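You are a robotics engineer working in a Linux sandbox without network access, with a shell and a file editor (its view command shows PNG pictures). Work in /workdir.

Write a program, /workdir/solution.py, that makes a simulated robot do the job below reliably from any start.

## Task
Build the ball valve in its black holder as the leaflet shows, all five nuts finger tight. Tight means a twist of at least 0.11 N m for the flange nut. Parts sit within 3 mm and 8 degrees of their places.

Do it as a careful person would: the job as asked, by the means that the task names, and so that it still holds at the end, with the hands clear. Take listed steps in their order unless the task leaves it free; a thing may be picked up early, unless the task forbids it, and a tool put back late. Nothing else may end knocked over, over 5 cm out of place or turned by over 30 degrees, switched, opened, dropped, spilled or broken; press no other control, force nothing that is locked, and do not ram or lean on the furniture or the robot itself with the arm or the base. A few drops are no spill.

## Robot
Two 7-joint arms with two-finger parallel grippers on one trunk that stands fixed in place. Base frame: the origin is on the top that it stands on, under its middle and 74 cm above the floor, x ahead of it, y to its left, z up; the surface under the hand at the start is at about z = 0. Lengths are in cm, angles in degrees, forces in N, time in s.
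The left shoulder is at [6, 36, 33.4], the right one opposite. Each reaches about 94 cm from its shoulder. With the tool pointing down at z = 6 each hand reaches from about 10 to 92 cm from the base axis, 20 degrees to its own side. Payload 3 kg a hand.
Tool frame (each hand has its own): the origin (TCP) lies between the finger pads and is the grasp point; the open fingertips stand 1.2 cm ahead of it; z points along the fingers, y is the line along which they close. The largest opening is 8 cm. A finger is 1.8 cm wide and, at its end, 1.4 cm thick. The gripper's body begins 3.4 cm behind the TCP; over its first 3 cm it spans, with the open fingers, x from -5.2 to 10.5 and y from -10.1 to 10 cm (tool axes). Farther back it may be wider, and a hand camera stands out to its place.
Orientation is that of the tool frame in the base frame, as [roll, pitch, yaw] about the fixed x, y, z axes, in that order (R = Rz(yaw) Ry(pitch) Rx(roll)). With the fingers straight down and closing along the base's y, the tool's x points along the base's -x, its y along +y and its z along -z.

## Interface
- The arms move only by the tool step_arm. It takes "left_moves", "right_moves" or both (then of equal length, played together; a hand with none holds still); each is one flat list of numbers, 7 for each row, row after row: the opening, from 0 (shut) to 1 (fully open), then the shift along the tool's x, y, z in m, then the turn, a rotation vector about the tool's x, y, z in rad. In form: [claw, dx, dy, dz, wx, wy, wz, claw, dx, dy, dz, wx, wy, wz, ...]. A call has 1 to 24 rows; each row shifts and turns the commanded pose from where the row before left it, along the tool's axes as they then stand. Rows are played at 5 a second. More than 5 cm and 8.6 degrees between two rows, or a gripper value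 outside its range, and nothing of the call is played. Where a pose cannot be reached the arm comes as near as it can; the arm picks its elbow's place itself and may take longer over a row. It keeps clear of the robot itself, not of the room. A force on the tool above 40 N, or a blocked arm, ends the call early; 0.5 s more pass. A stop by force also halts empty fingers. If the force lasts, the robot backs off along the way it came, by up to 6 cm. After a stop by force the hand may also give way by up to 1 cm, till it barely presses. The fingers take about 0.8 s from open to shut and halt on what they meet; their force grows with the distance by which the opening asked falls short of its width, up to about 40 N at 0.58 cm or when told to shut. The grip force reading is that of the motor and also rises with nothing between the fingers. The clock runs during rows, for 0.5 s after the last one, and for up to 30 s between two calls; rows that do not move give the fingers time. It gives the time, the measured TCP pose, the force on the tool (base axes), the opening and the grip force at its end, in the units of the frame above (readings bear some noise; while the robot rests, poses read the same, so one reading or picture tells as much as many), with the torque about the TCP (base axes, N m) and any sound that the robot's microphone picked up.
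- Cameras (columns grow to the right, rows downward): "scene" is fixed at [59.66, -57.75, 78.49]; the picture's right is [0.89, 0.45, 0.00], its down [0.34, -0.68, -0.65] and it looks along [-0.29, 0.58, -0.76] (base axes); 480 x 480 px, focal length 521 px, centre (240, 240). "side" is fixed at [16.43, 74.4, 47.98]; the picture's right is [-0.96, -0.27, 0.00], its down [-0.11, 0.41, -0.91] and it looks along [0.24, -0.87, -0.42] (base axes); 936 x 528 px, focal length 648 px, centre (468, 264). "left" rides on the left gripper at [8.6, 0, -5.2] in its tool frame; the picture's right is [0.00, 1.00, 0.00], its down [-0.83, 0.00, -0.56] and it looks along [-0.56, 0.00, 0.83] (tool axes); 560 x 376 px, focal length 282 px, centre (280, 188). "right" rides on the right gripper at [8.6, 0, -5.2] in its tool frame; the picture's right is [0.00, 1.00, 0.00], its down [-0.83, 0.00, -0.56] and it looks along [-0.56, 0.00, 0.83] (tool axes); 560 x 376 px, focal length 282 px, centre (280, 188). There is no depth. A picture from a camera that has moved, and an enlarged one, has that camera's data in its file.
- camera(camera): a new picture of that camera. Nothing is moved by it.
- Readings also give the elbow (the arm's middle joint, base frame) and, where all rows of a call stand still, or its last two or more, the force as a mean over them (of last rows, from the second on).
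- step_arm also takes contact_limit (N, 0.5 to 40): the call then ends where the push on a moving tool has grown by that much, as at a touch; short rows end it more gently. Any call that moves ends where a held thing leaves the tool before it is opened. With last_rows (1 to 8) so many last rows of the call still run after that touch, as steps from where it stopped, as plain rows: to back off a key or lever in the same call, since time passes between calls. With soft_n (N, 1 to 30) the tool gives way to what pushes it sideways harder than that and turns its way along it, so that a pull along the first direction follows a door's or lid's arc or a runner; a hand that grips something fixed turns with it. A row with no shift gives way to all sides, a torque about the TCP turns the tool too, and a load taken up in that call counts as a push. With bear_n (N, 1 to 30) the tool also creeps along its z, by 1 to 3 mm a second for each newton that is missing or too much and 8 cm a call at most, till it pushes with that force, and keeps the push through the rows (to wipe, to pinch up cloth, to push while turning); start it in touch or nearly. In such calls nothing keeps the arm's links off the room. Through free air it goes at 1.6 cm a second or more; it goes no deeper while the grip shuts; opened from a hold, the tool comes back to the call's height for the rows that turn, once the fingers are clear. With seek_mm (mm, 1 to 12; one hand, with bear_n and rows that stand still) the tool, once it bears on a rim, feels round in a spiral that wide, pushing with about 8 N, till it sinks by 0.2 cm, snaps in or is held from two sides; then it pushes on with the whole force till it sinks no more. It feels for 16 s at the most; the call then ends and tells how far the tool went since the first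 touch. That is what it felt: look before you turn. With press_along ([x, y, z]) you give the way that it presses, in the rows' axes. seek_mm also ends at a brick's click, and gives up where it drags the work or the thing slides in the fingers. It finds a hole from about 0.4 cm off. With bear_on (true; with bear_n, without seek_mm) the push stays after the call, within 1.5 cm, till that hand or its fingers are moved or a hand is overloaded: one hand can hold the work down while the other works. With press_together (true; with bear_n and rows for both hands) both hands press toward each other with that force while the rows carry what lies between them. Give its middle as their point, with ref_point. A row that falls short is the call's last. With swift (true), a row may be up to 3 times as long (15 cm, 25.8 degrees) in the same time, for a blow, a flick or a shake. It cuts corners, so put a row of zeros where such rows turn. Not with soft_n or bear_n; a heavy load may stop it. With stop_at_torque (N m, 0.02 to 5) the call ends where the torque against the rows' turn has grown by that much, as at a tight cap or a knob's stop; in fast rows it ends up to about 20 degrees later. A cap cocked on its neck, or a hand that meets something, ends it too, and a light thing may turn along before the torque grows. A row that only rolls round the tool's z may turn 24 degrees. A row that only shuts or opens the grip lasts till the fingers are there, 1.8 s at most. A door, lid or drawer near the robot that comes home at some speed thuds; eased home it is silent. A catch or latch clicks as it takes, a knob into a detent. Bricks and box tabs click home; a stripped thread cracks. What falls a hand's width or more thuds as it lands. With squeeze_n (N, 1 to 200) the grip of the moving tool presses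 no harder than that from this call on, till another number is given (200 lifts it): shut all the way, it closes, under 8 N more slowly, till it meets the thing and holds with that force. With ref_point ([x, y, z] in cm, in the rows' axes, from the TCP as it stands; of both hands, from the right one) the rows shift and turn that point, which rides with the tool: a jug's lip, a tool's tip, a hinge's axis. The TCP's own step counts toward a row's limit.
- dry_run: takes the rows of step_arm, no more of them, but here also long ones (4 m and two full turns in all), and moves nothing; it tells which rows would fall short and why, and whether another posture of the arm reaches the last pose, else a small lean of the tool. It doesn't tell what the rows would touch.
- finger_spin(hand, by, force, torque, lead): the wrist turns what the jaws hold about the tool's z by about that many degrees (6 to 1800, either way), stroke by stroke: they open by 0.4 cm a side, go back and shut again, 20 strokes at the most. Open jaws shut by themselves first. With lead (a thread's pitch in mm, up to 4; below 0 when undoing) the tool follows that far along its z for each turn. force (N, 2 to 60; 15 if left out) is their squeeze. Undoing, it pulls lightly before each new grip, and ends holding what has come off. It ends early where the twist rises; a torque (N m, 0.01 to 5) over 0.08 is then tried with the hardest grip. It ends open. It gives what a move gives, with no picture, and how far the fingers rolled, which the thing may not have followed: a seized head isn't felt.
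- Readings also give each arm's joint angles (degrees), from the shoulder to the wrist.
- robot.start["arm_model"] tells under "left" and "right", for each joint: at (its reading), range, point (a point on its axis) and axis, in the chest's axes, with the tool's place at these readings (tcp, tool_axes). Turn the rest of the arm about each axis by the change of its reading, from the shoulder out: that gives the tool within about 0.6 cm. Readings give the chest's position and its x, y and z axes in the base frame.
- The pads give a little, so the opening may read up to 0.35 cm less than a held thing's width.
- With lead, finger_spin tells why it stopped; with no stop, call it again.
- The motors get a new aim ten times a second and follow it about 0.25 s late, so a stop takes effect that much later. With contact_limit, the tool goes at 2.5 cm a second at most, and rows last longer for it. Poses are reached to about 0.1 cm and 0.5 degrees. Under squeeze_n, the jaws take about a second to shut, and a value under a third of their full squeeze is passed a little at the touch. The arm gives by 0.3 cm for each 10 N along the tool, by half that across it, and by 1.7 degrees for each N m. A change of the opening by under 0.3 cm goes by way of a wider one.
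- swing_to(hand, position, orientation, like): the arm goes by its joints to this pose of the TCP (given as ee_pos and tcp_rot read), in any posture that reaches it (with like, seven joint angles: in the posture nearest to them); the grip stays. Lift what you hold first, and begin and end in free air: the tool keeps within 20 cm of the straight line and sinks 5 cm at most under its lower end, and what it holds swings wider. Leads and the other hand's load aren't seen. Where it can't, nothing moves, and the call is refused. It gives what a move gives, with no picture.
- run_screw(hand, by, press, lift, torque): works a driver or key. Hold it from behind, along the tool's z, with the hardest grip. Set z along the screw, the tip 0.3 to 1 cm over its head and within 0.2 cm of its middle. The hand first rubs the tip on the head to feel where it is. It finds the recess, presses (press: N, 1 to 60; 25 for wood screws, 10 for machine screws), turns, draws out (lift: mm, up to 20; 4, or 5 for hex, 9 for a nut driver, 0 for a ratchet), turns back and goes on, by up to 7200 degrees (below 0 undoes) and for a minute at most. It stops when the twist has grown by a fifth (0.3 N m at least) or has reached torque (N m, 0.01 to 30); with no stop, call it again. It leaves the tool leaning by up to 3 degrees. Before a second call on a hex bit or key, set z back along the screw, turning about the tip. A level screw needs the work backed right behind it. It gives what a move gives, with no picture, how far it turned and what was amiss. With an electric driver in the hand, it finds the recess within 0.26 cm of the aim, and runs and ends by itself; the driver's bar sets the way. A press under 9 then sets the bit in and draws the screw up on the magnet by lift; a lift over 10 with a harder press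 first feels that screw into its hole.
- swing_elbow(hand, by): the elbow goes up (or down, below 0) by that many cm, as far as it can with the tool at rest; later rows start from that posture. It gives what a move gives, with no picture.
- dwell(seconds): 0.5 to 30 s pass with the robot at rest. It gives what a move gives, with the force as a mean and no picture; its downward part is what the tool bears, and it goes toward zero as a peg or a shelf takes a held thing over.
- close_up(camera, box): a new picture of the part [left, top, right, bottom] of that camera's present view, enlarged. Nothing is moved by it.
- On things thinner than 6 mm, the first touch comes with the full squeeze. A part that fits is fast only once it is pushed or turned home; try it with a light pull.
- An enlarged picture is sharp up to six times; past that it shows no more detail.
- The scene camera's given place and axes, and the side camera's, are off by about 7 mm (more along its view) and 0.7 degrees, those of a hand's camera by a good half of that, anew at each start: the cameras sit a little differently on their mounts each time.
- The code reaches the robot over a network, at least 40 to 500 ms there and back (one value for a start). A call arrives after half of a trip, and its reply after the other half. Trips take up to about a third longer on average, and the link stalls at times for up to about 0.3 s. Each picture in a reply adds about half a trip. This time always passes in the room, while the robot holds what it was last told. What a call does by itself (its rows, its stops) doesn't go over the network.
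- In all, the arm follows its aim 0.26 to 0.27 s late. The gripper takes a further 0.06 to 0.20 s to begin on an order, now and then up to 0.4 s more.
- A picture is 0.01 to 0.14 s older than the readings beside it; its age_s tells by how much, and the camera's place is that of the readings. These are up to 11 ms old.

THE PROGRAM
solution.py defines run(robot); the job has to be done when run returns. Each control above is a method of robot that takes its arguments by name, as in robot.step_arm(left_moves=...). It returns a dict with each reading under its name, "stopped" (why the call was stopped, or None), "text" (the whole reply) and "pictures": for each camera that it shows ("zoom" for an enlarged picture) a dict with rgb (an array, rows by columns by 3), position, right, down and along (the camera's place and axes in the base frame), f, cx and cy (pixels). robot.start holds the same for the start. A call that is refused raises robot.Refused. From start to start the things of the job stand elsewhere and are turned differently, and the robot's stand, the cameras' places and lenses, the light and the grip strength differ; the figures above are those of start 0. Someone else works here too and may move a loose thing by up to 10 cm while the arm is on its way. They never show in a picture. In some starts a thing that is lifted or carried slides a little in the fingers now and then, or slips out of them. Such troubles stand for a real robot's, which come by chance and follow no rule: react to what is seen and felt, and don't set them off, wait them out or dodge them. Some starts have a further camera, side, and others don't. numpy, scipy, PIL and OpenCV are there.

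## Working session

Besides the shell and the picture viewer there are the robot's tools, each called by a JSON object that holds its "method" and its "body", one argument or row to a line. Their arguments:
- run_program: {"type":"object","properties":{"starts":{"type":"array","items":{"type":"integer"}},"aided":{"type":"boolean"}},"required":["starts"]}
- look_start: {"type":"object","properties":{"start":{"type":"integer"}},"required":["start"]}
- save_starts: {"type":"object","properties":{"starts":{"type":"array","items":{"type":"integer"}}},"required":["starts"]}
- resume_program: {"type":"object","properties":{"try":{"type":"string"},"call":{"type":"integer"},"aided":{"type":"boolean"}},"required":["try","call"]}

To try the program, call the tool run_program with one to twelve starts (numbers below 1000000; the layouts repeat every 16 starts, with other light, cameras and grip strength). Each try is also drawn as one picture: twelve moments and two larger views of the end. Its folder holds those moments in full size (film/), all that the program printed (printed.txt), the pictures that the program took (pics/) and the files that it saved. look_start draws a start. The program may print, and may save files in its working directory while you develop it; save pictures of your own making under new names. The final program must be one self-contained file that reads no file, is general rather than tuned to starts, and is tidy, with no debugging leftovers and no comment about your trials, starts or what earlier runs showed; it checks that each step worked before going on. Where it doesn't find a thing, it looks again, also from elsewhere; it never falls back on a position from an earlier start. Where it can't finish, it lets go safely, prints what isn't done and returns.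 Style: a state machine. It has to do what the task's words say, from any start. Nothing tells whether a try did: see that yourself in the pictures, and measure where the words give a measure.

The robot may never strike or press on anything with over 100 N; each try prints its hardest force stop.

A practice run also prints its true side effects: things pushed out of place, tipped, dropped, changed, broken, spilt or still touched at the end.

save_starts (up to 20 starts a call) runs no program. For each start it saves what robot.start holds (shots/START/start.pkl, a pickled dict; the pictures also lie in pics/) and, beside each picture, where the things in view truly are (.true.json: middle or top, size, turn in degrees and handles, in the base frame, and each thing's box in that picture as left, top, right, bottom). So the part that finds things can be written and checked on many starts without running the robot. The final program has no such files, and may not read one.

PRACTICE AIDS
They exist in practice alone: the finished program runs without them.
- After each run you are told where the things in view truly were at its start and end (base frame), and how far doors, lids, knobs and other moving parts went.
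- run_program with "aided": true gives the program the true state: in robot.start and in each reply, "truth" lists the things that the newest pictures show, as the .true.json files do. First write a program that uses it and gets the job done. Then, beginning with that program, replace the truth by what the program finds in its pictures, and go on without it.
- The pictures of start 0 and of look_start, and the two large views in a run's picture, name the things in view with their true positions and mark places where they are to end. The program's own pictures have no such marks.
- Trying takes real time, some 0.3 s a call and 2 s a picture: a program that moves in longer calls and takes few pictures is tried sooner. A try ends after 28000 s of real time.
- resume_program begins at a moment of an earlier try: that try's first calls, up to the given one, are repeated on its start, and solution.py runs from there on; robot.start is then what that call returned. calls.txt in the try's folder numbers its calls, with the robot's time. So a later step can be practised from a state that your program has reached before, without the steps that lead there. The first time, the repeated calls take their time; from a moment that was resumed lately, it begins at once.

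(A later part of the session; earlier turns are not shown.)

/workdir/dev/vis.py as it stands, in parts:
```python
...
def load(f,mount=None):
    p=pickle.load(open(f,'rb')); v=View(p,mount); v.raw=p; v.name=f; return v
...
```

```bash
cd /workdir && cat src/f_kinematics.py src/g_terrain.py src/h_arm.py
```

```text
# ---------------------------------------------------------------- kinematics


class Chain:
    """One arm's joints; all methods work on many postures at once."""

    EASY = np.radians([0, 0, 0, 110, 0, 70, -45])
    PULL = np.array([0.2, 0.3, 1.0, 0.2, 0.5, 0.3, 0.1])

    def __init__(self, model, chest):
        self.zero = np.radians(model["at"])
        self.low, self.high = np.radians(model["range"]).T
        self.points = apply(chest, model["point"])
        self.axes = unit(model["axis"]) @ chest[:3, :3].T
        axes = Rotation.from_matrix(np.transpose(model["tool_axes"])).as_matrix()
        self.tool = chest @ frame(model["tcp"], axes)
        self.cross = np.array([np.cross(np.eye(3), axis) for axis in self.axes])

    def forward(self, joints):
        """The tool poses, and each joint's point and axis."""
        delta = (joints - self.zero)[..., None, None]
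        turns = np.eye(3) + np.sin(delta) * self.cross + (1 - np.cos(delta)) * (self.cross @ self.cross)
        moves = np.zeros(turns.shape[:2] + (4, 4))
        moves[..., :3, :3] = turns
        moves[..., :3, 3] = self.points - np.einsum("njab,jb->nja", turns, self.points)
        moves[..., 3, 3] = 1
        for k in range(1, 7):
            moves[:, k] = moves[:, k - 1] @ moves[:, k]
        points = np.einsum("njab,jb->nja", moves[..., :3, :3], self.points) + moves[..., :3, 3]
        return moves[:, 6] @ self.tool, points, np.einsum("njab,jb->nja", moves[..., :3, :3], self.axes)

    def solve(self, goals, seeds, rounds=40, ease=0.0):
        """Postures near the seeds that reach the goals, and which of them do."""
        joints = np.array(seeds, float)
        for k in range(rounds + 1):
            tools, points, axes = self.forward(joints)
            twist = Rotation.from_matrix(goals[:, :3, :3] @ tools[:, :3, :3].transpose(0, 2, 1)).as_rotvec()
            error = np.c_[(goals[:, :3, 3] - tools[:, :3, 3]) / 30, twist]
            if k == rounds:
                return joints, np.abs(error).max(1) < 0.004
            jacobian = np.concatenate([np.cross(axes, tools[:, None, :3, 3] - points) / 30, axes], axis=2)
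            mapping = jacobian @ np.linalg.inv(jacobian.transpose(0, 2, 1) @ jacobian + 0.002 * np.eye(6))
            crowding = np.maximum(self.low + 0.3 - joints, 0) - np.maximum(joints - self.high + 0.3, 0)
            wish = (ease * self.PULL * (self.EASY - joints) + 0.5 * crowding) * (k < rounds - 4)
            step = wish + np.einsum("nja,na->nj", mapping, error - np.einsum("nja,nj->na", jacobian, wish))
            step /= np.maximum(np.abs(step).max(1, keepdims=True) / 0.5, 1)
            joints = np.clip(joints + step, self.low, self.high)

    def margin(self, joints):
        """Degrees left to the nearest joint limit."""
        return np.degrees(np.minimum(joints - self.low, self.high - joints).min(-1))

    def seeds(self, goals, elbow=0.0):
        """Elbow-up first guesses that face the goals."""
        seeds = np.tile(self.EASY, (len(goals), 1))
        sight = goals[:, :3, 3] - 21 * goals[:, :3, 2] - self.points[0]
        seeds[:, 0] = (np.arctan2(sight[:, 1], sight[:, 0]) - np.radians(elbow)) * self.axes[0, 2]
        seeds[:, 2] = np.radians(elbow) * self.axes[0, 2]
        tools, _, axes = self.forward(seeds)
        rolled = np.einsum("na,na->n", np.cross(tools[:, :3, 1], goals[:, :3, 1]), axes[:, 6])
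        seeds[:, 6] += np.arctan2(rolled, np.einsum("na,na->n", tools[:, :3, 1], goals[:, :3, 1]))
        return np.clip(seeds, self.low, self.high)


# ---------------------------------------------------------------- keeping clear


def block_points(slab, spacing):
    """Points on a block's front face and along its edges."""
    low, high = slab.hull().min(0), slab.hull().max(0)
    points = np.array(list(itertools.product(*(np.linspace(a, b, int(np.ceil((b - a) / spacing)) + 1)
                                               for a, b in zip(low, high)))))
    faces = (np.isclose(points, low) | np.isclose(points, high)).sum(1)
    return points[(faces >= 2) | np.isclose(points[:, 2], high[2])]


FINGER_POINTS = np.vstack([block_points(slab, spacing) for slab, spacing in zip(finger_blocks(0.002), (0.3, 0.5, 0.6) * 2)])
BODY_POINTS = np.vstack([block_points(slab, spacing)
                         for slab, spacing in zip(HAND_BLOCKS, (0.6, 1.0, 0.8, 0.8, 0.8, 2.0, 2.5))])


def finger_points(opening):
    return FINGER_POINTS + np.outer(np.sign(FINGER_POINTS[:, 1]) * opening / 2, Y)


class Terrain:
    """Height maps of everything on the table, each grown sideways by one of the margins."""

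    MARGINS = (0.1, 0.3, 0.8)
    CORNER, CELLS, CELL = np.array([-30.0, -105.0]), (1350, 2100), 0.1

    def __init__(self, bodies):
        self.maps = np.zeros((len(self.MARGINS), *self.CELLS), np.float32)
        hulls = [apply(pose, slab.hull()) for shape, pose in bodies for slab in shape.solids]
        for hull in sorted(hulls, key=lambda points: points[:, 2].max()):
            cells = (hull[:, :2] - self.CORNER)[:, ::-1] / self.CELL - 0.5
            polygon = cv2.convexHull(np.round(cells * 16).astype(np.int32))
            for heights, margin in zip(self.maps, self.MARGINS):
                cv2.fillConvexPoly(heights, polygon, hull[:, 2].max(), shift=4)
                cv2.polylines(heights, [polygon], True, hull[:, 2].max(), round(2 * margin / self.CELL) - 1, shift=4)

    def height(self, points, level=0):
        cells = ((np.asarray(points)[..., :2] - self.CORNER) / self.CELL).astype(np.int32)
        return self.maps[level, np.clip(cells[..., 0], 0, self.CELLS[0] - 1), np.clip(cells[..., 1], 0, self.CELLS[1] - 1)]

    def gaps(self, poses, points):
        """For each pose and margin, how far the lowest of the points stays above what is under it."""
        placed = points @ poses[:, :3, :3].transpose(0, 2, 1) + poses[:, None, :3, 3]
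        return np.stack([(placed[..., 2] - self.height(placed, level)).min(1) for level in range(len(self.MARGINS))], axis=1)

    def hand_gaps(self, poses, *openings):
        fingers = np.vstack([finger_points(opening) for opening in openings])
        return np.minimum(self.gaps(poses, fingers), self.gaps(poses, BODY_POINTS) - 0.15)

    def in_sight(self, point, eye):
        ray = point + np.outer(np.arange(3.0, np.linalg.norm(eye - point), 0.5), unit(eye - point))
        return bool((ray[:, 2] > self.height(ray, 2)).all())


# ---------------------------------------------------------------- the arms

CRUISE = 33.0  # the height from which a hand may swing freely over the leaflet
WIDE_OPEN = 8.0
DOWN = turn(Y, 180)
FOLDED, ERECT = (-45, 0, 100, 0, 125, 0), (0, 0, 55, 0, 125, 0)  # joints two to seven


def pointing(yaw, pitch=0.0):
    """Fingers down, the camera looking toward yaw; a positive pitch steepens its view."""
    return turn(Z, yaw) @ turn(Y, pitch) @ DOWN


def at_height(pose, z):
    return shift(z=z - pose[2, 3]) @ pose


class Arm:
    """One arm with its gripper and camera.  Both arms share the readings."""

    def __init__(self, robot, name, readings):
        self.robot, self.name, self.readings = robot, name, readings
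        chest = frame(readings["chest position"], np.transpose(readings["chest axes"]))
        self.chain = Chain(readings["arm_model"][name], chest)
        self.base = self.chain.points[0] * [1, 1, 0]
        self.mount = np.eye(4)
        self.camera_offset = np.zeros(3)
        self.aim = self.pose
        self.claw = WIDE_OPEN
        self.parked = None
        self.room = None
        self.can_fold = True

    @property
    def pose(self):
        rotation = Rotation.from_euler("xyz", self.readings[f"{self.name}_tcp_rot"], degrees=True)
        return frame(self.readings[f"{self.name}_ee_pos"], rotation.as_matrix())

    @property
    def joints(self):
        return np.radians(self.readings[f"{self.name}_joint angles"])

    @property
    def opening(self):
        return self.readings[f"{self.name}_opening"]

    @property
    def torque(self):
        """About the vertical."""
        return self.readings[f"{self.name}_wrist_torque"][2]

    def bearing(self, point):
        return np.degrees(np.arctan2(*(point - self.base)[1::-1]))

    def postures(self, poses):
        """A roomy elbow-up posture for each pose, and its degrees to the nearest joint limit (-1: out of reach)."""
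        elbows = np.repeat([0.0, 40.0, -40.0], len(poses))
        goals = np.tile(poses, (3, 1, 1))
        joints, reached = self.chain.solve(goals, self.chain.seeds(goals, elbows), 30, 0.1)
        margins = np.where(reached, self.chain.margin(joints), -1).reshape(3, -1)
        best = np.argmax(np.minimum(margins, 8) - [[0], [0.5], [0.5]], axis=0)
        each = np.arange(len(poses))
        return joints.reshape(3, -1, 7)[best, each], margins[best, each]

    def rows(self, poses, step, turn_step=8.0):
        rows, last = [], self.aim
        for pose in poses:
            count = int(np.ceil(max(distance(last, pose) / step, angle_of(inverse(last) @ pose) / turn_step, 1e-3)))
            path = [between(last, pose, k / count) for k in range(count + 1)]
            for a, b in zip(path, path[1:]):
                change = inverse(a) @ b
                rows.append([self.claw / WIDE_OPEN, *(change[:3, 3] / 100), *rotvec(change)])
            last = pose
        return rows

    def play(self, rows, **options):
        """Play rows and return why they were stopped, if they were."""
        stopped = None
        for first in range(0, len(rows), 24):
            batch = np.array(rows[first:first + 24], float)
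            reply = self.robot.step_arm(**{f"{self.name}_moves": batch.ravel().tolist()}, **options)
            self.readings.update(reply)
            self.parked, stopped = None, reply["stopped"]
            for row in batch:
                self.aim = self.aim @ frame(100 * row[1:4], Rotation.from_rotvec(row[4:]).as_matrix())
            if stopped or distance(self.aim, self.pose) > 0.3 or angle_of(inverse(self.aim) @ self.pose) > 2:
                self.aim = self.pose
                return stopped or "out of reach"
        return stopped

    def move(self, *poses, step=4.0, turn_step=8.0, **options):
        return self.play(self.rows(poses, step, turn_step), **options)

    def can_move(self, *poses):
        rows = np.array(self.rows(poses, 1e3, 1e3))
        return "fall short" not in self.robot.dry_run(**{f"{self.name}_moves": rows.ravel().tolist()})["text"]

    def set_opening(self, opening, **options):
        self.claw = min(opening, WIDE_OPEN)
        return self.play([[self.claw / WIDE_OPEN, 0, 0, 0, 0, 0, 0]], **options)

    def rise(self, height=CRUISE):
        if self.aim[2, 3] < height - 1 and self.move(at_height(self.aim, height)):
            self.move(at_height(self.aim, height))

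    def swing(self, pose, joints):
        """Go by the joints, if that way is clear of the room, and say whether it got there."""
        way = self.chain.forward(np.linspace(self.joints, joints, 16)[2:])[0]
        if self.room.hand_gaps(way, WIDE_OPEN)[:, 2].min() < 0:
            return False
        angles = Rotation.from_matrix(pose[:3, :3]).as_euler("xyz", degrees=True)
        try:
            reply = self.robot.swing_to(hand=self.name, position=pose[:3, 3].tolist(), orientation=angles.tolist(),
                                        like=np.degrees(joints).tolist())
        except self.robot.Refused:
            return False
        self.readings.update(reply)
        arrived = not reply["stopped"] and distance(pose, self.pose) < 0.3
        self.aim, self.parked = pose if arrived else self.pose, None
        return arrived

    def stand(self, posture, heading):
        joints = np.radians([np.clip(heading, -155, 155) * self.chain.axes[0, 2], *posture])
        return self.swing(self.chain.forward(joints[None])[0][0], joints)

    def travel(self, pose, joints):
        """Rise and swing to a high pose, if need be by way of the folded posture."""
        self.rise()
        if self.swing(pose, joints):
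            return True
        if not self.can_fold or not all(self.stand(FOLDED, self.bearing(at[:3, 3])) for at in (self.aim, pose)):
            return False
        return self.swing(pose, joints)

    def park(self, away_from):
        """Fold up; if the other arm is to work close by, turn away from there as well."""
        side = np.sign(self.base[1])
        near = np.linalg.norm((away_from - self.base)[:2]) < 38
        wanted = side * (np.clip(side * self.bearing(2 * self.base - away_from) % 360, 90, 150) if near else 15)
        if self.parked is not None and (not near or abs(wanted - self.parked) < 15):
            return
        if self.parked is None:
            self.rise()
            self.stand(FOLDED, self.bearing(self.aim[:3, 3]))
        if self.stand(FOLDED, wanted):
            if near:
                self.stand(ERECT, wanted)
            self.parked = wanted

    def picture(self, point=None, size=None):
        """A view from the hand's camera, enlarged round the point so that it is size cm high."""
        if point is None:
            reply = self.robot.camera(camera=self.name)
        else:
            lens = self.readings["lenses"][self.name]
            local = apply(inverse(self.pose @ CAMERA @ self.mount), point)
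            whole = np.array(lens["rgb"].shape[1::-1])
            box = whole * np.clip(size * lens["f"] / local[2] / whole[1], 1 / 6, 1)
            corner = np.clip(local[:2] / local[2] * lens["f"] + whole / 2 - box / 2, 0, whole - box)
            reply = self.robot.close_up(camera=self.name, box=np.r_[corner, corner + box].round().astype(int).tolist())
        picture, = reply["pictures"].values()
        view = View({**picture, "position": picture["position"] - self.camera_offset}, self.mount)
        view.mask(finger_blocks(self.opening), view.reported @ inverse(CAMERA))
        return view
```

```bash
cd /workdir && cat src/i_bench.py src/j_grips.py dev/hooks.py dev/e3.py dev/mk.sh dev/vis.py
```

```text
# ---------------------------------------------------------------- what is known of the bench


class Trouble(Exception):
    """Something did not go as it should."""


class Bench:
    """Where things stand, and the looking that finds it out."""

    WALL = Shape([block((-150, 150), (47, 60), (0, 200))], 50.0)

    def __init__(self, robot):
        readings = {**robot.start, "lenses": robot.start["pictures"]}
        self.arms = [Arm(robot, name, readings) for name in ("left", "right")]
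        self.active = None
        self.holder = self.leaflet = self.room = None
        self.built = []
        self.spots = []
        self.chart()

    def bulky(self):
        bodies = [(TRUNK, np.eye(4))] + [(ARM_FOOT, frame(arm.base)) for arm in self.arms]
        return bodies + ([] if self.leaflet is None else [(LEAFLET_STAND, self.leaflet)])

    def fixed(self):
        return [] if self.holder is None else [(shape, self.holder) for shape in (HOLDER, TRAYS, RACKS, PEGS)]

    def scenery(self):
        return self.bulky() + self.fixed() + ([] if self.holder is None else [(self.WALL, self.holder)])

    def chart(self):
        self.room = Terrain(self.scenery())
        for arm in self.arms:
            arm.room = self.room

    def terrain(self, without=None):
        return Terrain(self.scenery() + self.built + [spot.body for spot in self.spots if spot is not without])

    def use(self, arm, point):
        """Get the other arm out of the way of work at this point."""
        other, = (each for each in self.arms if each is not arm)
        other.park(point)
        self.active = arm

    def arms_for(self, point):
        """Both arms, the better placed one first."""
        return sorted(self.arms, key=lambda arm: abs(np.linalg.norm(point - arm.base) - 47) - 14 * (arm is self.active))

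    def look(self, arm, point, size, unlike=(), pitches=(0, 16, 32), height=CRUISE):
        """A view of the point from a high place, from another side than the earlier views, or None."""
        poses = np.array([aimed(pointing(arm.bearing(point) + yaw, pitch), point, height)
                          for yaw in range(-180, 180, 30) for pitch in pitches])
        eyes = (poses @ CAMERA)[:, :3, 3]
        joints, margins = arm.postures(poses)
        usable = (margins > 3) & (self.room.hand_gaps(poses, WIDE_OPEN)[:, 2] > 2)
        costs = np.abs(joints - arm.joints).max(1) + 3 * np.array([not self.room.in_sight(point, eye) for eye in eyes])
        costs += 0.03 * (pitches[-1] - np.tile(pitches, 12)) * (size > 20)
        for view in unlike:
            costs += 0.12 * np.maximum(42 - np.array([angle_between(eye - point, view.eye - point) for eye in eyes]), 0)
        for k in [k for k in np.argsort(costs) if usable[k]][:4]:
            self.use(arm, point)
            if arm.travel(poses[k], joints[k]):
                return self.masked(arm.picture(point, size) if size < 70 else arm.picture())
        return None

    def masked(self, view):
        for shape, pose in self.bulky():
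            view.mask(shape.solids, pose)
        return view

    def find_fixtures(self):
        """Find the holder, the trays and the leaflet, and calibrate both hand cameras on the holder."""
        for point in np.array([[34, 0, 0], [34, 25, 0], [34, -25, 0], [50, 0, 0], [25, 0, 0]], float):
            arm = self.arms_for(point)[0]
            view = self.look(arm, point, 70, pitches=(32,), height=43)
            self.holder = find_holder(view) if view else None
            if self.holder is not None:
                break
        else:
            raise Trouble("the holder is not to be seen")
        self.chart()
        views = []
        for x in (0, -15, 15, 0):
            views += filter(None, [self.look(arm, apply(self.holder, [x, 17, 3]), 70, views, (16, 32), 43)])
            self.leaflet = find_leaflet(views, self.holder) if views else None
            if self.leaflet is not None:
                break
        else:
            raise Trouble("the leaflet is not to be seen")
        self.chart()
        self.calibrate()

    def calibrate(self):
        middle = apply(self.holder, [0, 0, 4])
        views, offsets = {}, []
        for arm in sorted(self.arms, key=lambda arm: arm is not self.active):
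            self.use(arm, middle)
            views[arm] = []
            for yaw, pitch, height, aside in ((0, 30, CRUISE, 17), (0, 30, CRUISE, -17), (-80, 5, CRUISE, 0),
                                              (80, 5, CRUISE, 0), (70, 15, 15, 0), (0, 5, 15, 0), (-70, 15, 15, 0)):
                choices = np.array([aimed(pointing(arm.bearing(middle) + yaw + extra, pitch), middle, height) @ shift(y=aside)
                                    for extra in (0, -20, 20, -40, 40)])
                high = np.array([at_height(pose, CRUISE) for pose in choices])
                joints, margins = arm.postures(np.concatenate([high, choices]))
                usable = (margins.reshape(2, -1).min(0) > 3) & (self.room.hand_gaps(choices, WIDE_OPEN)[:, 2] > 2)
                for k in np.flatnonzero(usable)[:2]:
                    if arm.travel(high[k], joints[k]) and (height == CRUISE or not arm.move(choices[k])):
                        views[arm].append(arm.picture(middle, 17))
                        offsets.append(views[arm][-1].reported[:3, 3] - (arm.pose @ CAMERA)[:3, 3])
                        break
        offset = np.median(offsets, axis=0)
        for view in itertools.chain(*views.values()):
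            view.reported = shift(*-offset) @ view.reported
        mounts, self.holder = calibrate(views, self.holder)
        for arm in self.arms:
            arm.mount, arm.camera_offset = mounts[arm], arm.camera_offset + offset
            if len(views[arm]) < 4 or support(HOLDER_MARKS, self.holder, views[arm], 0.06) < 0.5:
                raise Trouble(f"the {arm.name} camera could not be calibrated")
        self.chart()

    def sweep(self, points):
        """Views from above that between them show these points of the table."""
        points = points[Terrain(self.bulky() + [(HOLDER, self.holder)]).height(points, 2) < 1]
        views, tries = [], np.zeros(len(points))
        while len(points):
            nearer = np.argmin([np.linalg.norm(points - arm.base, axis=1) for arm in self.arms], axis=0)
            own = (nearer == self.arms.index(self.active)) ^ (tries == 1)
            arm = self.active if own.any() else next(arm for arm in self.arms if arm is not self.active)
            self.active = arm
            pool = points[own] if own.any() else points
            near = np.linalg.norm(pool[:, None] - pool, axis=2) < 15
            group = pool[near[np.argmax(near.sum(1))]]
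            middle = group[np.argmin(np.linalg.norm(group - group.mean(0), axis=1))]
            view = self.look(arm, middle, 29, height=CRUISE + 4)
            tries[np.linalg.norm(points - middle, axis=1) < 8] += 1
            left = tries < 3
            if view:
                view.mask(HOLDER.solids, self.holder)
                views.append(view)
                left &= ~view.shows(points, 20)
            points, tries = points[left], tries[left]
        return views


def aimed(attitude, point, height):
    """The tool pose of this attitude and height whose camera looks at the point."""
    camera = attitude @ CAMERA
    away = (height + camera[2, 3] - point[2]) / camera[2, 2]
    return frame(point + away * camera[:3, 2] - camera[:3, 3]) @ attitude


# ---------------------------------------------------------------- grips

FINGERTIP = 1.2
HOVER = 4.5


@dataclass
class Pinch:
    """Where a part may be taken between the fingers, in the part's own frame."""
    centre: tuple
    width: float
    face: tuple  # half the level length and half the height of the faces that the pads meet
    depth: float  # how far the fingertips should reach past the centre
    slants: tuple  # pitches of the hand about the line along which the fingers close
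    yaws: tuple = (0,)
    cost: float = 0.0


def either_way(*angles):
    return tuple(sorted({sign * angle for angle in angles for sign in (1, -1)}))


LEVEL, LEANING, STEEP = either_way(0, 4, 8, 12), either_way(0, 10, 20, 30, 40), either_way(45, 55, 65)
ALL_ROUND = tuple(range(0, 180, 15))
PINCHES = {
    SEAT: [Pinch((0, 0, 1.5), 0.62, (1.2, 0.38), 0.6, LEANING, (90,)),
           Pinch((0, 0, 0.9), 3.8, (0.3, 0.5), 0.5, STEEP, cost=0.5)],
    BALL: [Pinch((0, 0, 7.0), 0.81, (0.4, 0.45), 0.4, LEANING, (0, 90)),
           Pinch((0, 0, 5.3), 1.19, (0, 1.0), 0.7, STEEP + either_way(35), ALL_ROUND, 0.8)],
    THRUST_WASHER: [Pinch((0, 0, 0), 2.2, (0, 0.135), 0.45, LEVEL + either_way(20))],
    GASKET: [Pinch((x, 0, 0), 5.6, (0.6, 0.1), 0.5, LEVEL + either_way(20), cost=cost) for x, cost in ((3.0, 0), (0, 1))],
    BONNET: [Pinch((0, 0, 1.65), 2.8, (0, 0.6), 0.25, LEANING, ALL_ROUND)],
    NUT: [Pinch((0, 0, 0.05), 1.3, (0.35, 0.5), 0.25, LEANING + STEEP),
          Pinch((0, 0, 0.05), 1.5, (0, 0.5), 0.25, LEANING + STEEP, (30,), 0.5)],
    PACKING_RING: [Pinch((0, 0, 0), 2.0, (0, 0.37), 0.22, LEANING + STEEP)],
    BUSH: [Pinch((0, 0, 0.25), 2.73, (0, 0.37), 0.3, LEANING + STEEP)],
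    LEVER: [Pinch((x, 0, 0), 1.93, (0.9, 0.26), 0.6, LEANING, cost=cost) for x, cost in ((-2.8, 0), (-1.6, 0.5), (0, 1))],
    STEEL_WASHER: [Pinch((0, 0, 0), 2.15, (0, 0.1), 0.3, LEVEL)],
}


class Grip:
    """One pinch with one attitude of the hand.  tool is the hand's pose in the part's frame."""

    def __init__(self, kind, pinch, yaw, slant):
        self.width, self.centre = pinch.width, np.array(pinch.centre, float)
        self.cost = pinch.cost + abs(slant) / 90
        self.thin = pinch.face[1] < 0.15
        self.full_bite = min(2 * pinch.face[1], 0.6)
        level = frame(pinch.centre) @ turn(Z, yaw)
        self.face = apply(level, [(a * pinch.face[0], 0, b * pinch.face[1])
                                  for a in (-1, 0, 1) for b in np.linspace(-1, 1, 7)])
        self.tool = level @ pointing(0, slant) @ shift(0.4 * np.clip(slant / 30, -1, 1), 0, pinch.depth - FINGERTIP)
        fingers = Shape(finger_blocks(pinch.width + 0.1), 5.0)
        for _ in range(30):
            deeper = shift(z=-0.1) @ self.tool
            if max(fingers.depth(apply(inverse(deeper), kind.shape.rims[0])).max(),
                   kind.shape.depth(apply(deeper, finger_points(pinch.width + 0.1))).max()) < 0:
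                break
            self.tool = shift(z=0.05) @ self.tool

    def bite(self, held):
        """How deep the faces lie between the pads, as a share of a full bite.  held: the part in the tool's frame."""
        x, _, z = apply(held, self.face).T
        return min(np.minimum(0.9 - np.abs(x), FINGERTIP - z).max() / self.full_bite, 1.0)

    def centred(self, held):
        """The part's pose in the tool's frame once the pads have closed on it."""
        centre = apply(held, self.centre)
        squared = align(held[:3, :3] @ self.tool[:3, 1], Y)
        return frame(centre * [1, 0, 1]) @ squared @ frame(-centre) @ held


@functools.cache
def grips_of(kind):
    grips = [Grip(kind, pinch, yaw, slant) for pinch in PINCHES[kind] for yaw in pinch.yaws for slant in pinch.slants]
    return [grip for grip in grips if grip.bite(inverse(grip.tool)) > 0.35]


@dataclass(eq=False)
class Reach:
    """A pose of the tool for picking or placing, and the pose of the part that goes with it."""
    tool: np.ndarray
    part: np.ndarray
    cost: float
    lift: float  # how much higher the hand has to stay so as to touch nothing
    grip: Grip
    opening: float
    arm: Arm = None
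    joints: np.ndarray = None

    def like(self, other):
        return self.arm is other.arm and angle_between(self.tool[:3, 2], other.tool[:3, 2]) < 15 \
            and angle_of(inverse(self.tool) @ other.tool) < 50


def lean_cost(tools):
    return np.degrees(np.arccos(np.clip(-tools[:, 2, 2], -1, 1))) / 70


def pick_options(grip, poses, terrain):
    """The ways to close this grip on a part; poses are all the same to the eye."""
    tools = poses @ grip.tool
    usable = (tools[:, 2, 2] < -0.6) & (np.abs(tools[:, 2, 1]) < 0.6)
    poses, tools, found = poses[usable], tools[usable], {}
    for spare, extra in ((0.6, 0.4), (1.4, 0.0)) if usable.any() else ():
        gaps = terrain.hand_gaps(tools, grip.width, grip.width + spare)
        lifts = np.maximum(0.08 * (not grip.thin) - gaps[:, 0], 0)
        costs = grip.cost + extra + lean_cost(tools) + (gaps[:, 1:] + lifts[:, None] < -0.02) @ [0.6, 0.2]
        for k, (pose, tool, lift, cost) in enumerate(zip(poses, tools, lifts, costs)):
            bite = grip.bite(inverse(shift(z=lift) @ tool) @ pose)
            cost += 2.5 * (1 - bite)
            if bite > 0.35 and (k not in found or cost < found[k].cost):
                found[k] = Reach(tool, pose, cost, lift, grip, grip.width + spare)
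    return list(found.values())


def place_options(grip, held, poses, release, terrain):
    """The ways to bring the held part to one of the poses, or to no more than release above it."""
    tools = poses @ inverse(held)
    usable = tools[:, 2, 2] < -0.3
    poses, tools = poses[usable], tools[usable]
    if not usable.any():
        return []
    lifts = np.maximum(0.1 - terrain.hand_gaps(tools, grip.width, grip.width + 0.8), 0)
    tight = lifts[:, 1] > release
    chosen = np.where(tight, lifts[:, 0], lifts[:, 1])
    costs = 0.4 * tight + 0.15 * (lifts[:, 2] > release) + 0.6 * chosen / release + 0.5 * lean_cost(tools)
    return [Reach(tool, pose, cost, lift, grip, grip.width + 0.8)
            for tool, pose, cost, lift in zip(tools, poses, costs, chosen) if lift <= release]


def reachable(arm, options, near, above):
    """Those of the options that the arm reaches, also from so far above, with their postures; the best first."""
    if not options:
        return []
    tools = np.array([shift(z=option.lift) @ option.tool for option in options])
    joints, margins = arm.postures(np.concatenate([tools, shift(z=above) @ tools]))
    joints, margins = joints[:len(tools)], margins.reshape(2, -1).min(0)
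    costs = 0.06 * np.maximum(18 - margins, 0) + 0.06 * np.abs(joints - near).max(1)
    found = [replace(option, cost=option.cost + cost, arm=arm, joints=posture)
             for option, cost, posture, margin in zip(options, costs, joints, margins) if margin > 4]
    return sorted(found, key=lambda option: option.cost)


def diverse(options, count):
    """The best options, passing over those that are much like a better one."""
    chosen = []
    for option in sorted(options, key=lambda option: option.cost):
        if len(chosen) < count and not any(option.like(other) for other in chosen):
            chosen.append(option)
    return chosen
# ---- development hooks
import pickle, time, traceback
np.set_printoptions(precision=2,suppress=True,linewidth=200)
LOG=open('log.txt','w')
DEV=dict(calls=0,time=0.,truth={},n=0,t0=time.time())
def log(*a): print('[%d %.0fs]'%(DEV['calls'],DEV['time']),*a,file=LOG,flush=True)
class Spy:
    def __init__(s,robot): s._r=robot; s.start=robot.start; s.Refused=robot.Refused
    def __getattr__(s,name):
        f=getattr(s._r,name)
        def call(**kw):
            DEV['calls']+=1
            try: r=f(**kw)
            except s.Refused as e:
                log('REFUSED',name,kw.get('hand'),np.round(kw.get('position',0),1),str(e)[:200]); raise
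            DEV['time']=r.get('time',DEV['time']); DEV['last']=r
            for t in r.get('truth') or []: DEV['truth'][(t['name'],tuple(t['centre']))]=t
            if r.get('truth'): DEV['now']=r['truth']
            if name not in('camera','close_up'):
                ex=[l for l in r['text'].split('\n') if l and not l.startswith(('time','left_','right_','chest','stops so')) and 'allow a turn' not in l and 'every row is in reach' not in l]
                if ex: log('   !',name,['touch' if 'changed by as much' in e else e[:260] for e in ex])
            return r
        return call
_picture=Arm.picture
def picture(self,point=None,size=None):
    v=_picture(self,point,size); DEV['n']+=1; v.id=DEV['n']; v.hand=self.name
    pickle.dump(dict(rgb=v.rgb,f=v.f,centre=v.centre,reported=v.reported,pose=v.pose,tool=self.pose,opening=self.opening,hand=self.name,truth=DEV['last'].get('truth'),point=point,size=size,call=DEV['calls'],tag=DEV.get('tag')),open('v%03d.pkl'%v.id,'wb'))
    return v
Arm.picture=picture
def run(robot):
    b=Bench(Spy(robot))
    try:
        b.find_fixtures()
        log('holder',b.holder[:3,3].round(3).tolist(),round(yaw_of(b.holder),2),'leaflet',apply(inverse(b.holder),b.leaflet[:3,3]),yaw_of(b.leaflet)-yaw_of(b.holder),'offset',b.arms[0].camera_offset,'pics',DEV['n'],'cpu',time.process_time())
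        xs,ys=np.meshgrid(np.arange(-45,56,2.5),np.arange(-30,29,2.5))
        V=b.sweep(apply(b.holder,np.c_[xs.ravel(),ys.ravel(),xs.ravel()*0]))
        log('swept',len(V),'cpu',time.process_time())
        pickle.dump(dict(holder=b.holder,leaflet=b.leaflet,ids=[v.id for v in V],masks=[v.masked for v in V],mounts={a.name:a.mount for a in b.arms},offset=b.arms[0].camera_offset,truth=list(DEV['truth'].values())),open('bench.pkl','wb'))
    except Exception: log(traceback.format_exc())
cd /workdir; cat src/*.py dev/hooks.py $1 > solution.py
import sys,pickle,glob,os,time
_src=''.join(open(f).read() for f in sorted(glob.glob('/workdir/src/*.py')))
open('/workdir/dev/_all.py','w').write(_src)
exec(compile(_src,'/workdir/dev/_all.py','exec'))
sys.path.insert(0,'/workdir/dev')
from tile import tile
np.set_printoptions(precision=3,suppress=True,linewidth=170)
def load(f,mount=None):
    p=pickle.load(open(f,'rb')); v=View(p,mount); v.raw=p; v.name=f; return v
def draw(v,items,k=1,crop=None):
    im=cv2.resize(v.rgb,None,fx=k,fy=k,interpolation=cv2.INTER_CUBIC)
    for sh,T in items:
        P,px,n=v.model_edges(sh,T)
        for q in px: cv2.circle(im,tuple(np.round(((q+.5)*k-.5)*8).astype(int)),6,(255,0,255),-1,cv2.LINE_AA,3)
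    return im
from scipy.spatial import cKDTree
def dimfit(mk,d,T,views,spread,reaches=(.4,.3,.2,.12,.08,.06,.05,.04,.04),fixed=(),sd=.1):
    d=dict(d); names=[k for k in d if k not in fixed]; d0=dict(d)
    T=fit(mk(d),T,views,spread,(.5,.4,.3,.2)); 
    for reach in reaches:
        sh=mk(d); S2={k:mk({**d,k:d[k]+1e-6}) for k in names}; rows=[]
        for v in views:
            P,px,n=v.model_edges(sh,T); lim=max(2.5,reach*v.scale(T[:3,3])); off,ww=v.match(px,n,lim); S=v.sensitivity(P,n)
            j=np.zeros((len(P),len(names))); eye=apply(inverse(T),v.eye)
            A=np.concatenate([sh.rims]+sh.contours(eye),1)[0]; idx=cKDTree(A).query(apply(inverse(T),P))[1]
            for k,nm in enumerate(names):
                Bq=np.concatenate([S2[nm].rims]+S2[nm].contours(eye),1)[0]
                if len(Bq)==len(A): j[:,k]=(((Bq-A)[idx]/1e-6)@T[:3,:3].T*S).sum(1)
            rows.append(np.c_[np.c_[S,np.cross(P-T[:3,3],S),j,off]/lim,ww])
        r=np.vstack(rows); sc=np.r_[spread[:3],np.radians(spread[3:]),[sd]*len(names)]
        x=robust_solve(r[:,:-2]*sc,r[:,-2],r[:,-1],r[:,-2])*sc
        T=nudged(T,x[:6])
        for k,nm in enumerate(names): d[nm]+=x[6+k]
    print(" pose",T[:3,3],T[:3,2],round(yaw_of(T),1),round(tilt_of(T),1),'sup %.2f'%support(mk(d),T,views),{k:round(float(x),3) for k,x in d.items()})
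    return d,T
def lv(run,i):
    p=pickle.load(open(f'/workdir/runs/{run}/v{i:03d}.pkl','rb')); R=p['reported']
    v=View(dict(rgb=p['rgb'],f=p['f'],cx=p['centre'][0]+.5,cy=p['centre'][1]+.5,position=R[:3,3],right=R[:3,0],down=R[:3,1],along=R[:3,2])); v.pose=p['pose']; v.raw=p; v.id=i
    v.mask(finger_blocks(p['opening']),v.reported@inverse(CAMERA)); return v
RUNS={s:f'014_start{s}' for s in (1,2,3,4,5,6,7,10,11,12,14,15)}; RUNS.update({0:'013_start0',13:'013_start13'})
NAME={'valve seat':'seat','valve ball':'ball','bonnet gasket':'gasket','valve bonnet':'bonnet','flange nut':'nut','valve lever':'lever'}
def bench(s):
    B=pickle.load(open(f'/workdir/runs/{RUNS[s]}/bench.pkl','rb')); V=[lv(RUNS[s],i) for i in B['ids']]
    for v,m in zip(V,B['masks']): v.masked=m
    B['views']=V; B['parts']=[(NAME.get(t['name'],t['name']),np.array(t['centre']),t) for t in B['truth'] if NAME.get(t['name'],t['name']) in [k.name for k in KINDS]]
    return B
```

View /workdir/start0/pics/000_scene.png

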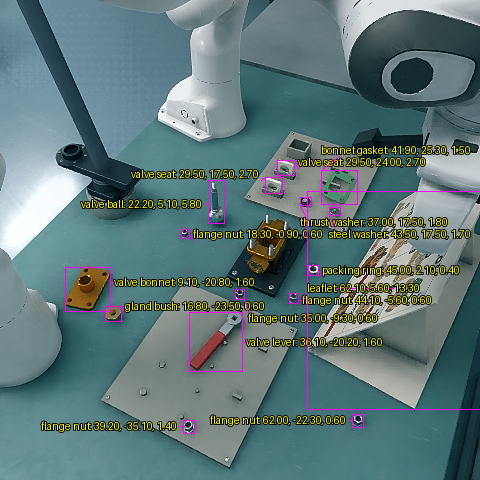

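```bash
cd /workdir && cat dev/exp2.py | head -150; cat dev/det4.py; ls runs | tail -30; python3 -c "
import json
t=json.load(open('shots/0/pics/000_scene.true.json')) if __import__('os').path.exists('shots/0/pics/000_scene.true.json') else None
print(t if t is None else json.dumps(t)[:1500])"; ls shots/0 shots/0/pics
```

```text
HS=shift(36.06,1.02,0)@turn(Z,-89.9)
def up(T,z): return shift(z=z)@T
def exact(A,T,tol=.04,n=4):
    A.go(T)
    for i in range(n):
        if np.abs(A.err(T)[:2]).max()<tol: break
        A.go(T)
    log('  exact',i,A.err(T))
def pick(A,name,T,width,squeeze=200,h=6,hi=20):
    A.grip(min(8,width+1.2))
    U=T.copy(); U[2,3]=hi
    if distance(A.pose,U)>12 or angle_of(inverse(A.pose)@U)>40:
        if not A.swing(U): A.go(U)
    A.go(T@shift(z=-h)); exact(A,T@shift(z=-1.5)); A.go(T,T0=T@shift(z=-1.5),step=.5,contact_limit=6); log('  at',A.err(T),A.force)
    A.grip(0,squeeze_n=squeeze); A.grip(0,2); log('pick',name,A.opening,A.S[A.h+'_grasp_force'],A.force)
    G=A.pose; assert A.opening>.3
    A.go(up(T,2),T0=T,step=.7); A.go(U); log('  lifted',A.opening)
    A.snap(name+'_hand',apply(A.pose,[0,0,1]),max(5,width*2))
    return G
def descend(A,T,dz,limit=6,step=.25):
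    A.go(up(T,-dz),T0=T,step=step,contact_limit=limit); log('  down',A.err(up(T,-dz)),A.force)
def carry(A,T,hi=21):
    U=T.copy(); U[2,3]=hi; A.go(U); exact(A,T)
def release(A,w,hi=21):
    A.grip(w); A.grip(w,2); U=A.pose.copy(); U[2,3]=hi; A.go(U)
def check(A,name,z=6,w=12,pitch=10):
    yw=yaw_of(A.pose@DOWN); A.go(A.eye([36.06,1.02,z],yw,pitch,22)); p=A.snap(name,[36.06,1.02,z],w)
    log('truth',[(t['name'],t['centre'],t['yaw'],t['tilt']) for t in p['truth'] or [] if np.hypot(t['centre'][0]-36,t['centre'][1]-1)<7 and 'housing' not in t['name'] and 'seat' not in t['name'] and 'thrust' not in t['name']])
import time
T00=time.time()
def tm(A): return 'sim %.0f real %.0f'%(A.S['time'],time.time()-T00)
def strokes(A,n,deg,shut=1.1,opn=2.1,**kw):
    k=int(np.ceil(deg/23.9)); a=np.radians(deg)/k; dz=.00125*deg/360/k
    one=[[shut/8,0,0,0,0,0,0]]+[[shut/8,0,0,dz,0,0,a]]*k+[[opn/8,0,0,0,0,0,0]]+[[opn/8,0,0,0,0,0,-a]]*k
    A.claw=opn/8
    return A.play(one*n,**kw)
exec(open('/workdir/dev/vis.py').read())
KN={k.name:k for k in KINDS}; ims=[]
for s in [int(a) for a in sys.argv[1:]]:
    B=bench(s); S=[Spot(p,{KN[n]:g for n,g in G.items()}) for p,G in pickle.load(open(f'/workdir/v/det{s}.pkl','rb'))]
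    for n,c,t in B['parts']:
        if n=='seat': continue
        K=KN[n]; tol={BALL:4,LEVER:3}.get(K,.8)
        near=[sp for sp in S if K in sp.guesses and np.linalg.norm((sp.guesses[K][0][:3,3]-c)[:2])<tol]
        if not any(sp.kind is K for sp in near):
            vs=[v for v in B['views'] if v.shows(c[None],8)[0]]
            print(s,n,c,apply(inverse(B['holder']),c),t['tilt'],len(vs),[{k.name[:4]:round(g[1],2) for k,g in sp.guesses.items()} for sp in near])
            for v in vs[:2]:
                im=draw(v,[(K.shape,sp.guesses[K][0]) for sp in near[:1]]); ims.append(cv2.resize(cv2.getRectSubPix(im,(160,160),tuple(v.project(c))),(240,240)))
tile('v/a.png',ims,6)
002_start0
003_start0
004_start0
005_start0
006_start0
007_start0
008_start0
009_start0
010_start0
011_start0
012_start1
012_start11
012_start2
012_start6
013_start0
013_start13
013_start2
014_start1
014_start10
014_start11
014_start12
014_start14
014_start15
014_start2
014_start3
014_start4
014_start5
014_start6
014_start7
{"time_s": 0.0, "things": [{"name": "valve seat", "centre": [29.5, 17.5, 2.7], "size": [0.6, 3.8, 3.8], "yaw": -90.0, "tilt": 0, "foot_top_z": [0.8, 4.6], "box": [265, 177, 282, 193]}, {"name": "valve seat", "centre": [29.5, 24.0, 2.7], "size": [0.6, 3.8, 3.8], "yaw": -90.0, "tilt": 0, "foot_top_z": [0.8, 4.6], "box": [277, 160, 294, 175]}, {"name": "valve ball", "centre": [22.2, 5.1, 5.8], "size": [3.0, 3.6, 11.6], "yaw": 38.0, "tilt": 0, "foot_top_z": [0.0, 11.6], "box": [208, 180, 224, 223]}, {"name": "thrust washer", "centre": [37.0, 17.5, 1.8], "size": [2.2, 2.2, 0.3], "yaw": -90.0, "tilt": 0, "foot_top_z": [1.6, 1.9], "box": [300, 197, 311, 205]}, {"name": "bonnet gasket", "centre": [41.9, 25.3, 1.5], "size": [9.0, 5.6, 0.2], "yaw": -91.0, "tilt": 11, "foot_top_z": [0.8, 2.1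], "box": [321, 170, 357, 204]}, {"name": "valve bonnet", "centre": [9.1, -20.8, 1.6], "size": [9.0, 5.6, 3.1], "yaw": -77.0, "tilt": 0, "foot_top_z": [0.0, 3.1], "box": [65, 267, 110, 311]}, {"name": "packing ring", "centre": [45.0, 2.1, 0.4], "size": [2.0, 2.0, 0.8], "yaw": -151.0, "tilt": 0, "foot_top_z": [0.0, 0.8], "box": [308, 265, 318, 275]}, {"name": "gland bush", "centre": [16.8, -23.5, 0.6], "size": [2.8, 2.8, 1.3], "yaw": -166.0, "tilt": 0, "foot_top_z": [0.0, 1.3], "box": [105, 306, 121, 321]}, {"name": "valve lever", "centre": [36.1, -20.2, 1.6], "size": [12.5, 2.6, 1.0], "yaw": -101.0, "tilt": 3, "foot_top_z": [0.8, 2.4], "box": [189, 312, 242, 371]}, {"name": "steel washer", "centre": 
shots/0:
pics
start.pkl

shots/0/pics:
000_left.json
000_left.png
000_left.true.json
000_right.json
000_right.png
000_right.true.json
000_scene.json
000_scene.png
000_scene.true.json
000_side.json
000_side.png
000_side.true.json
```

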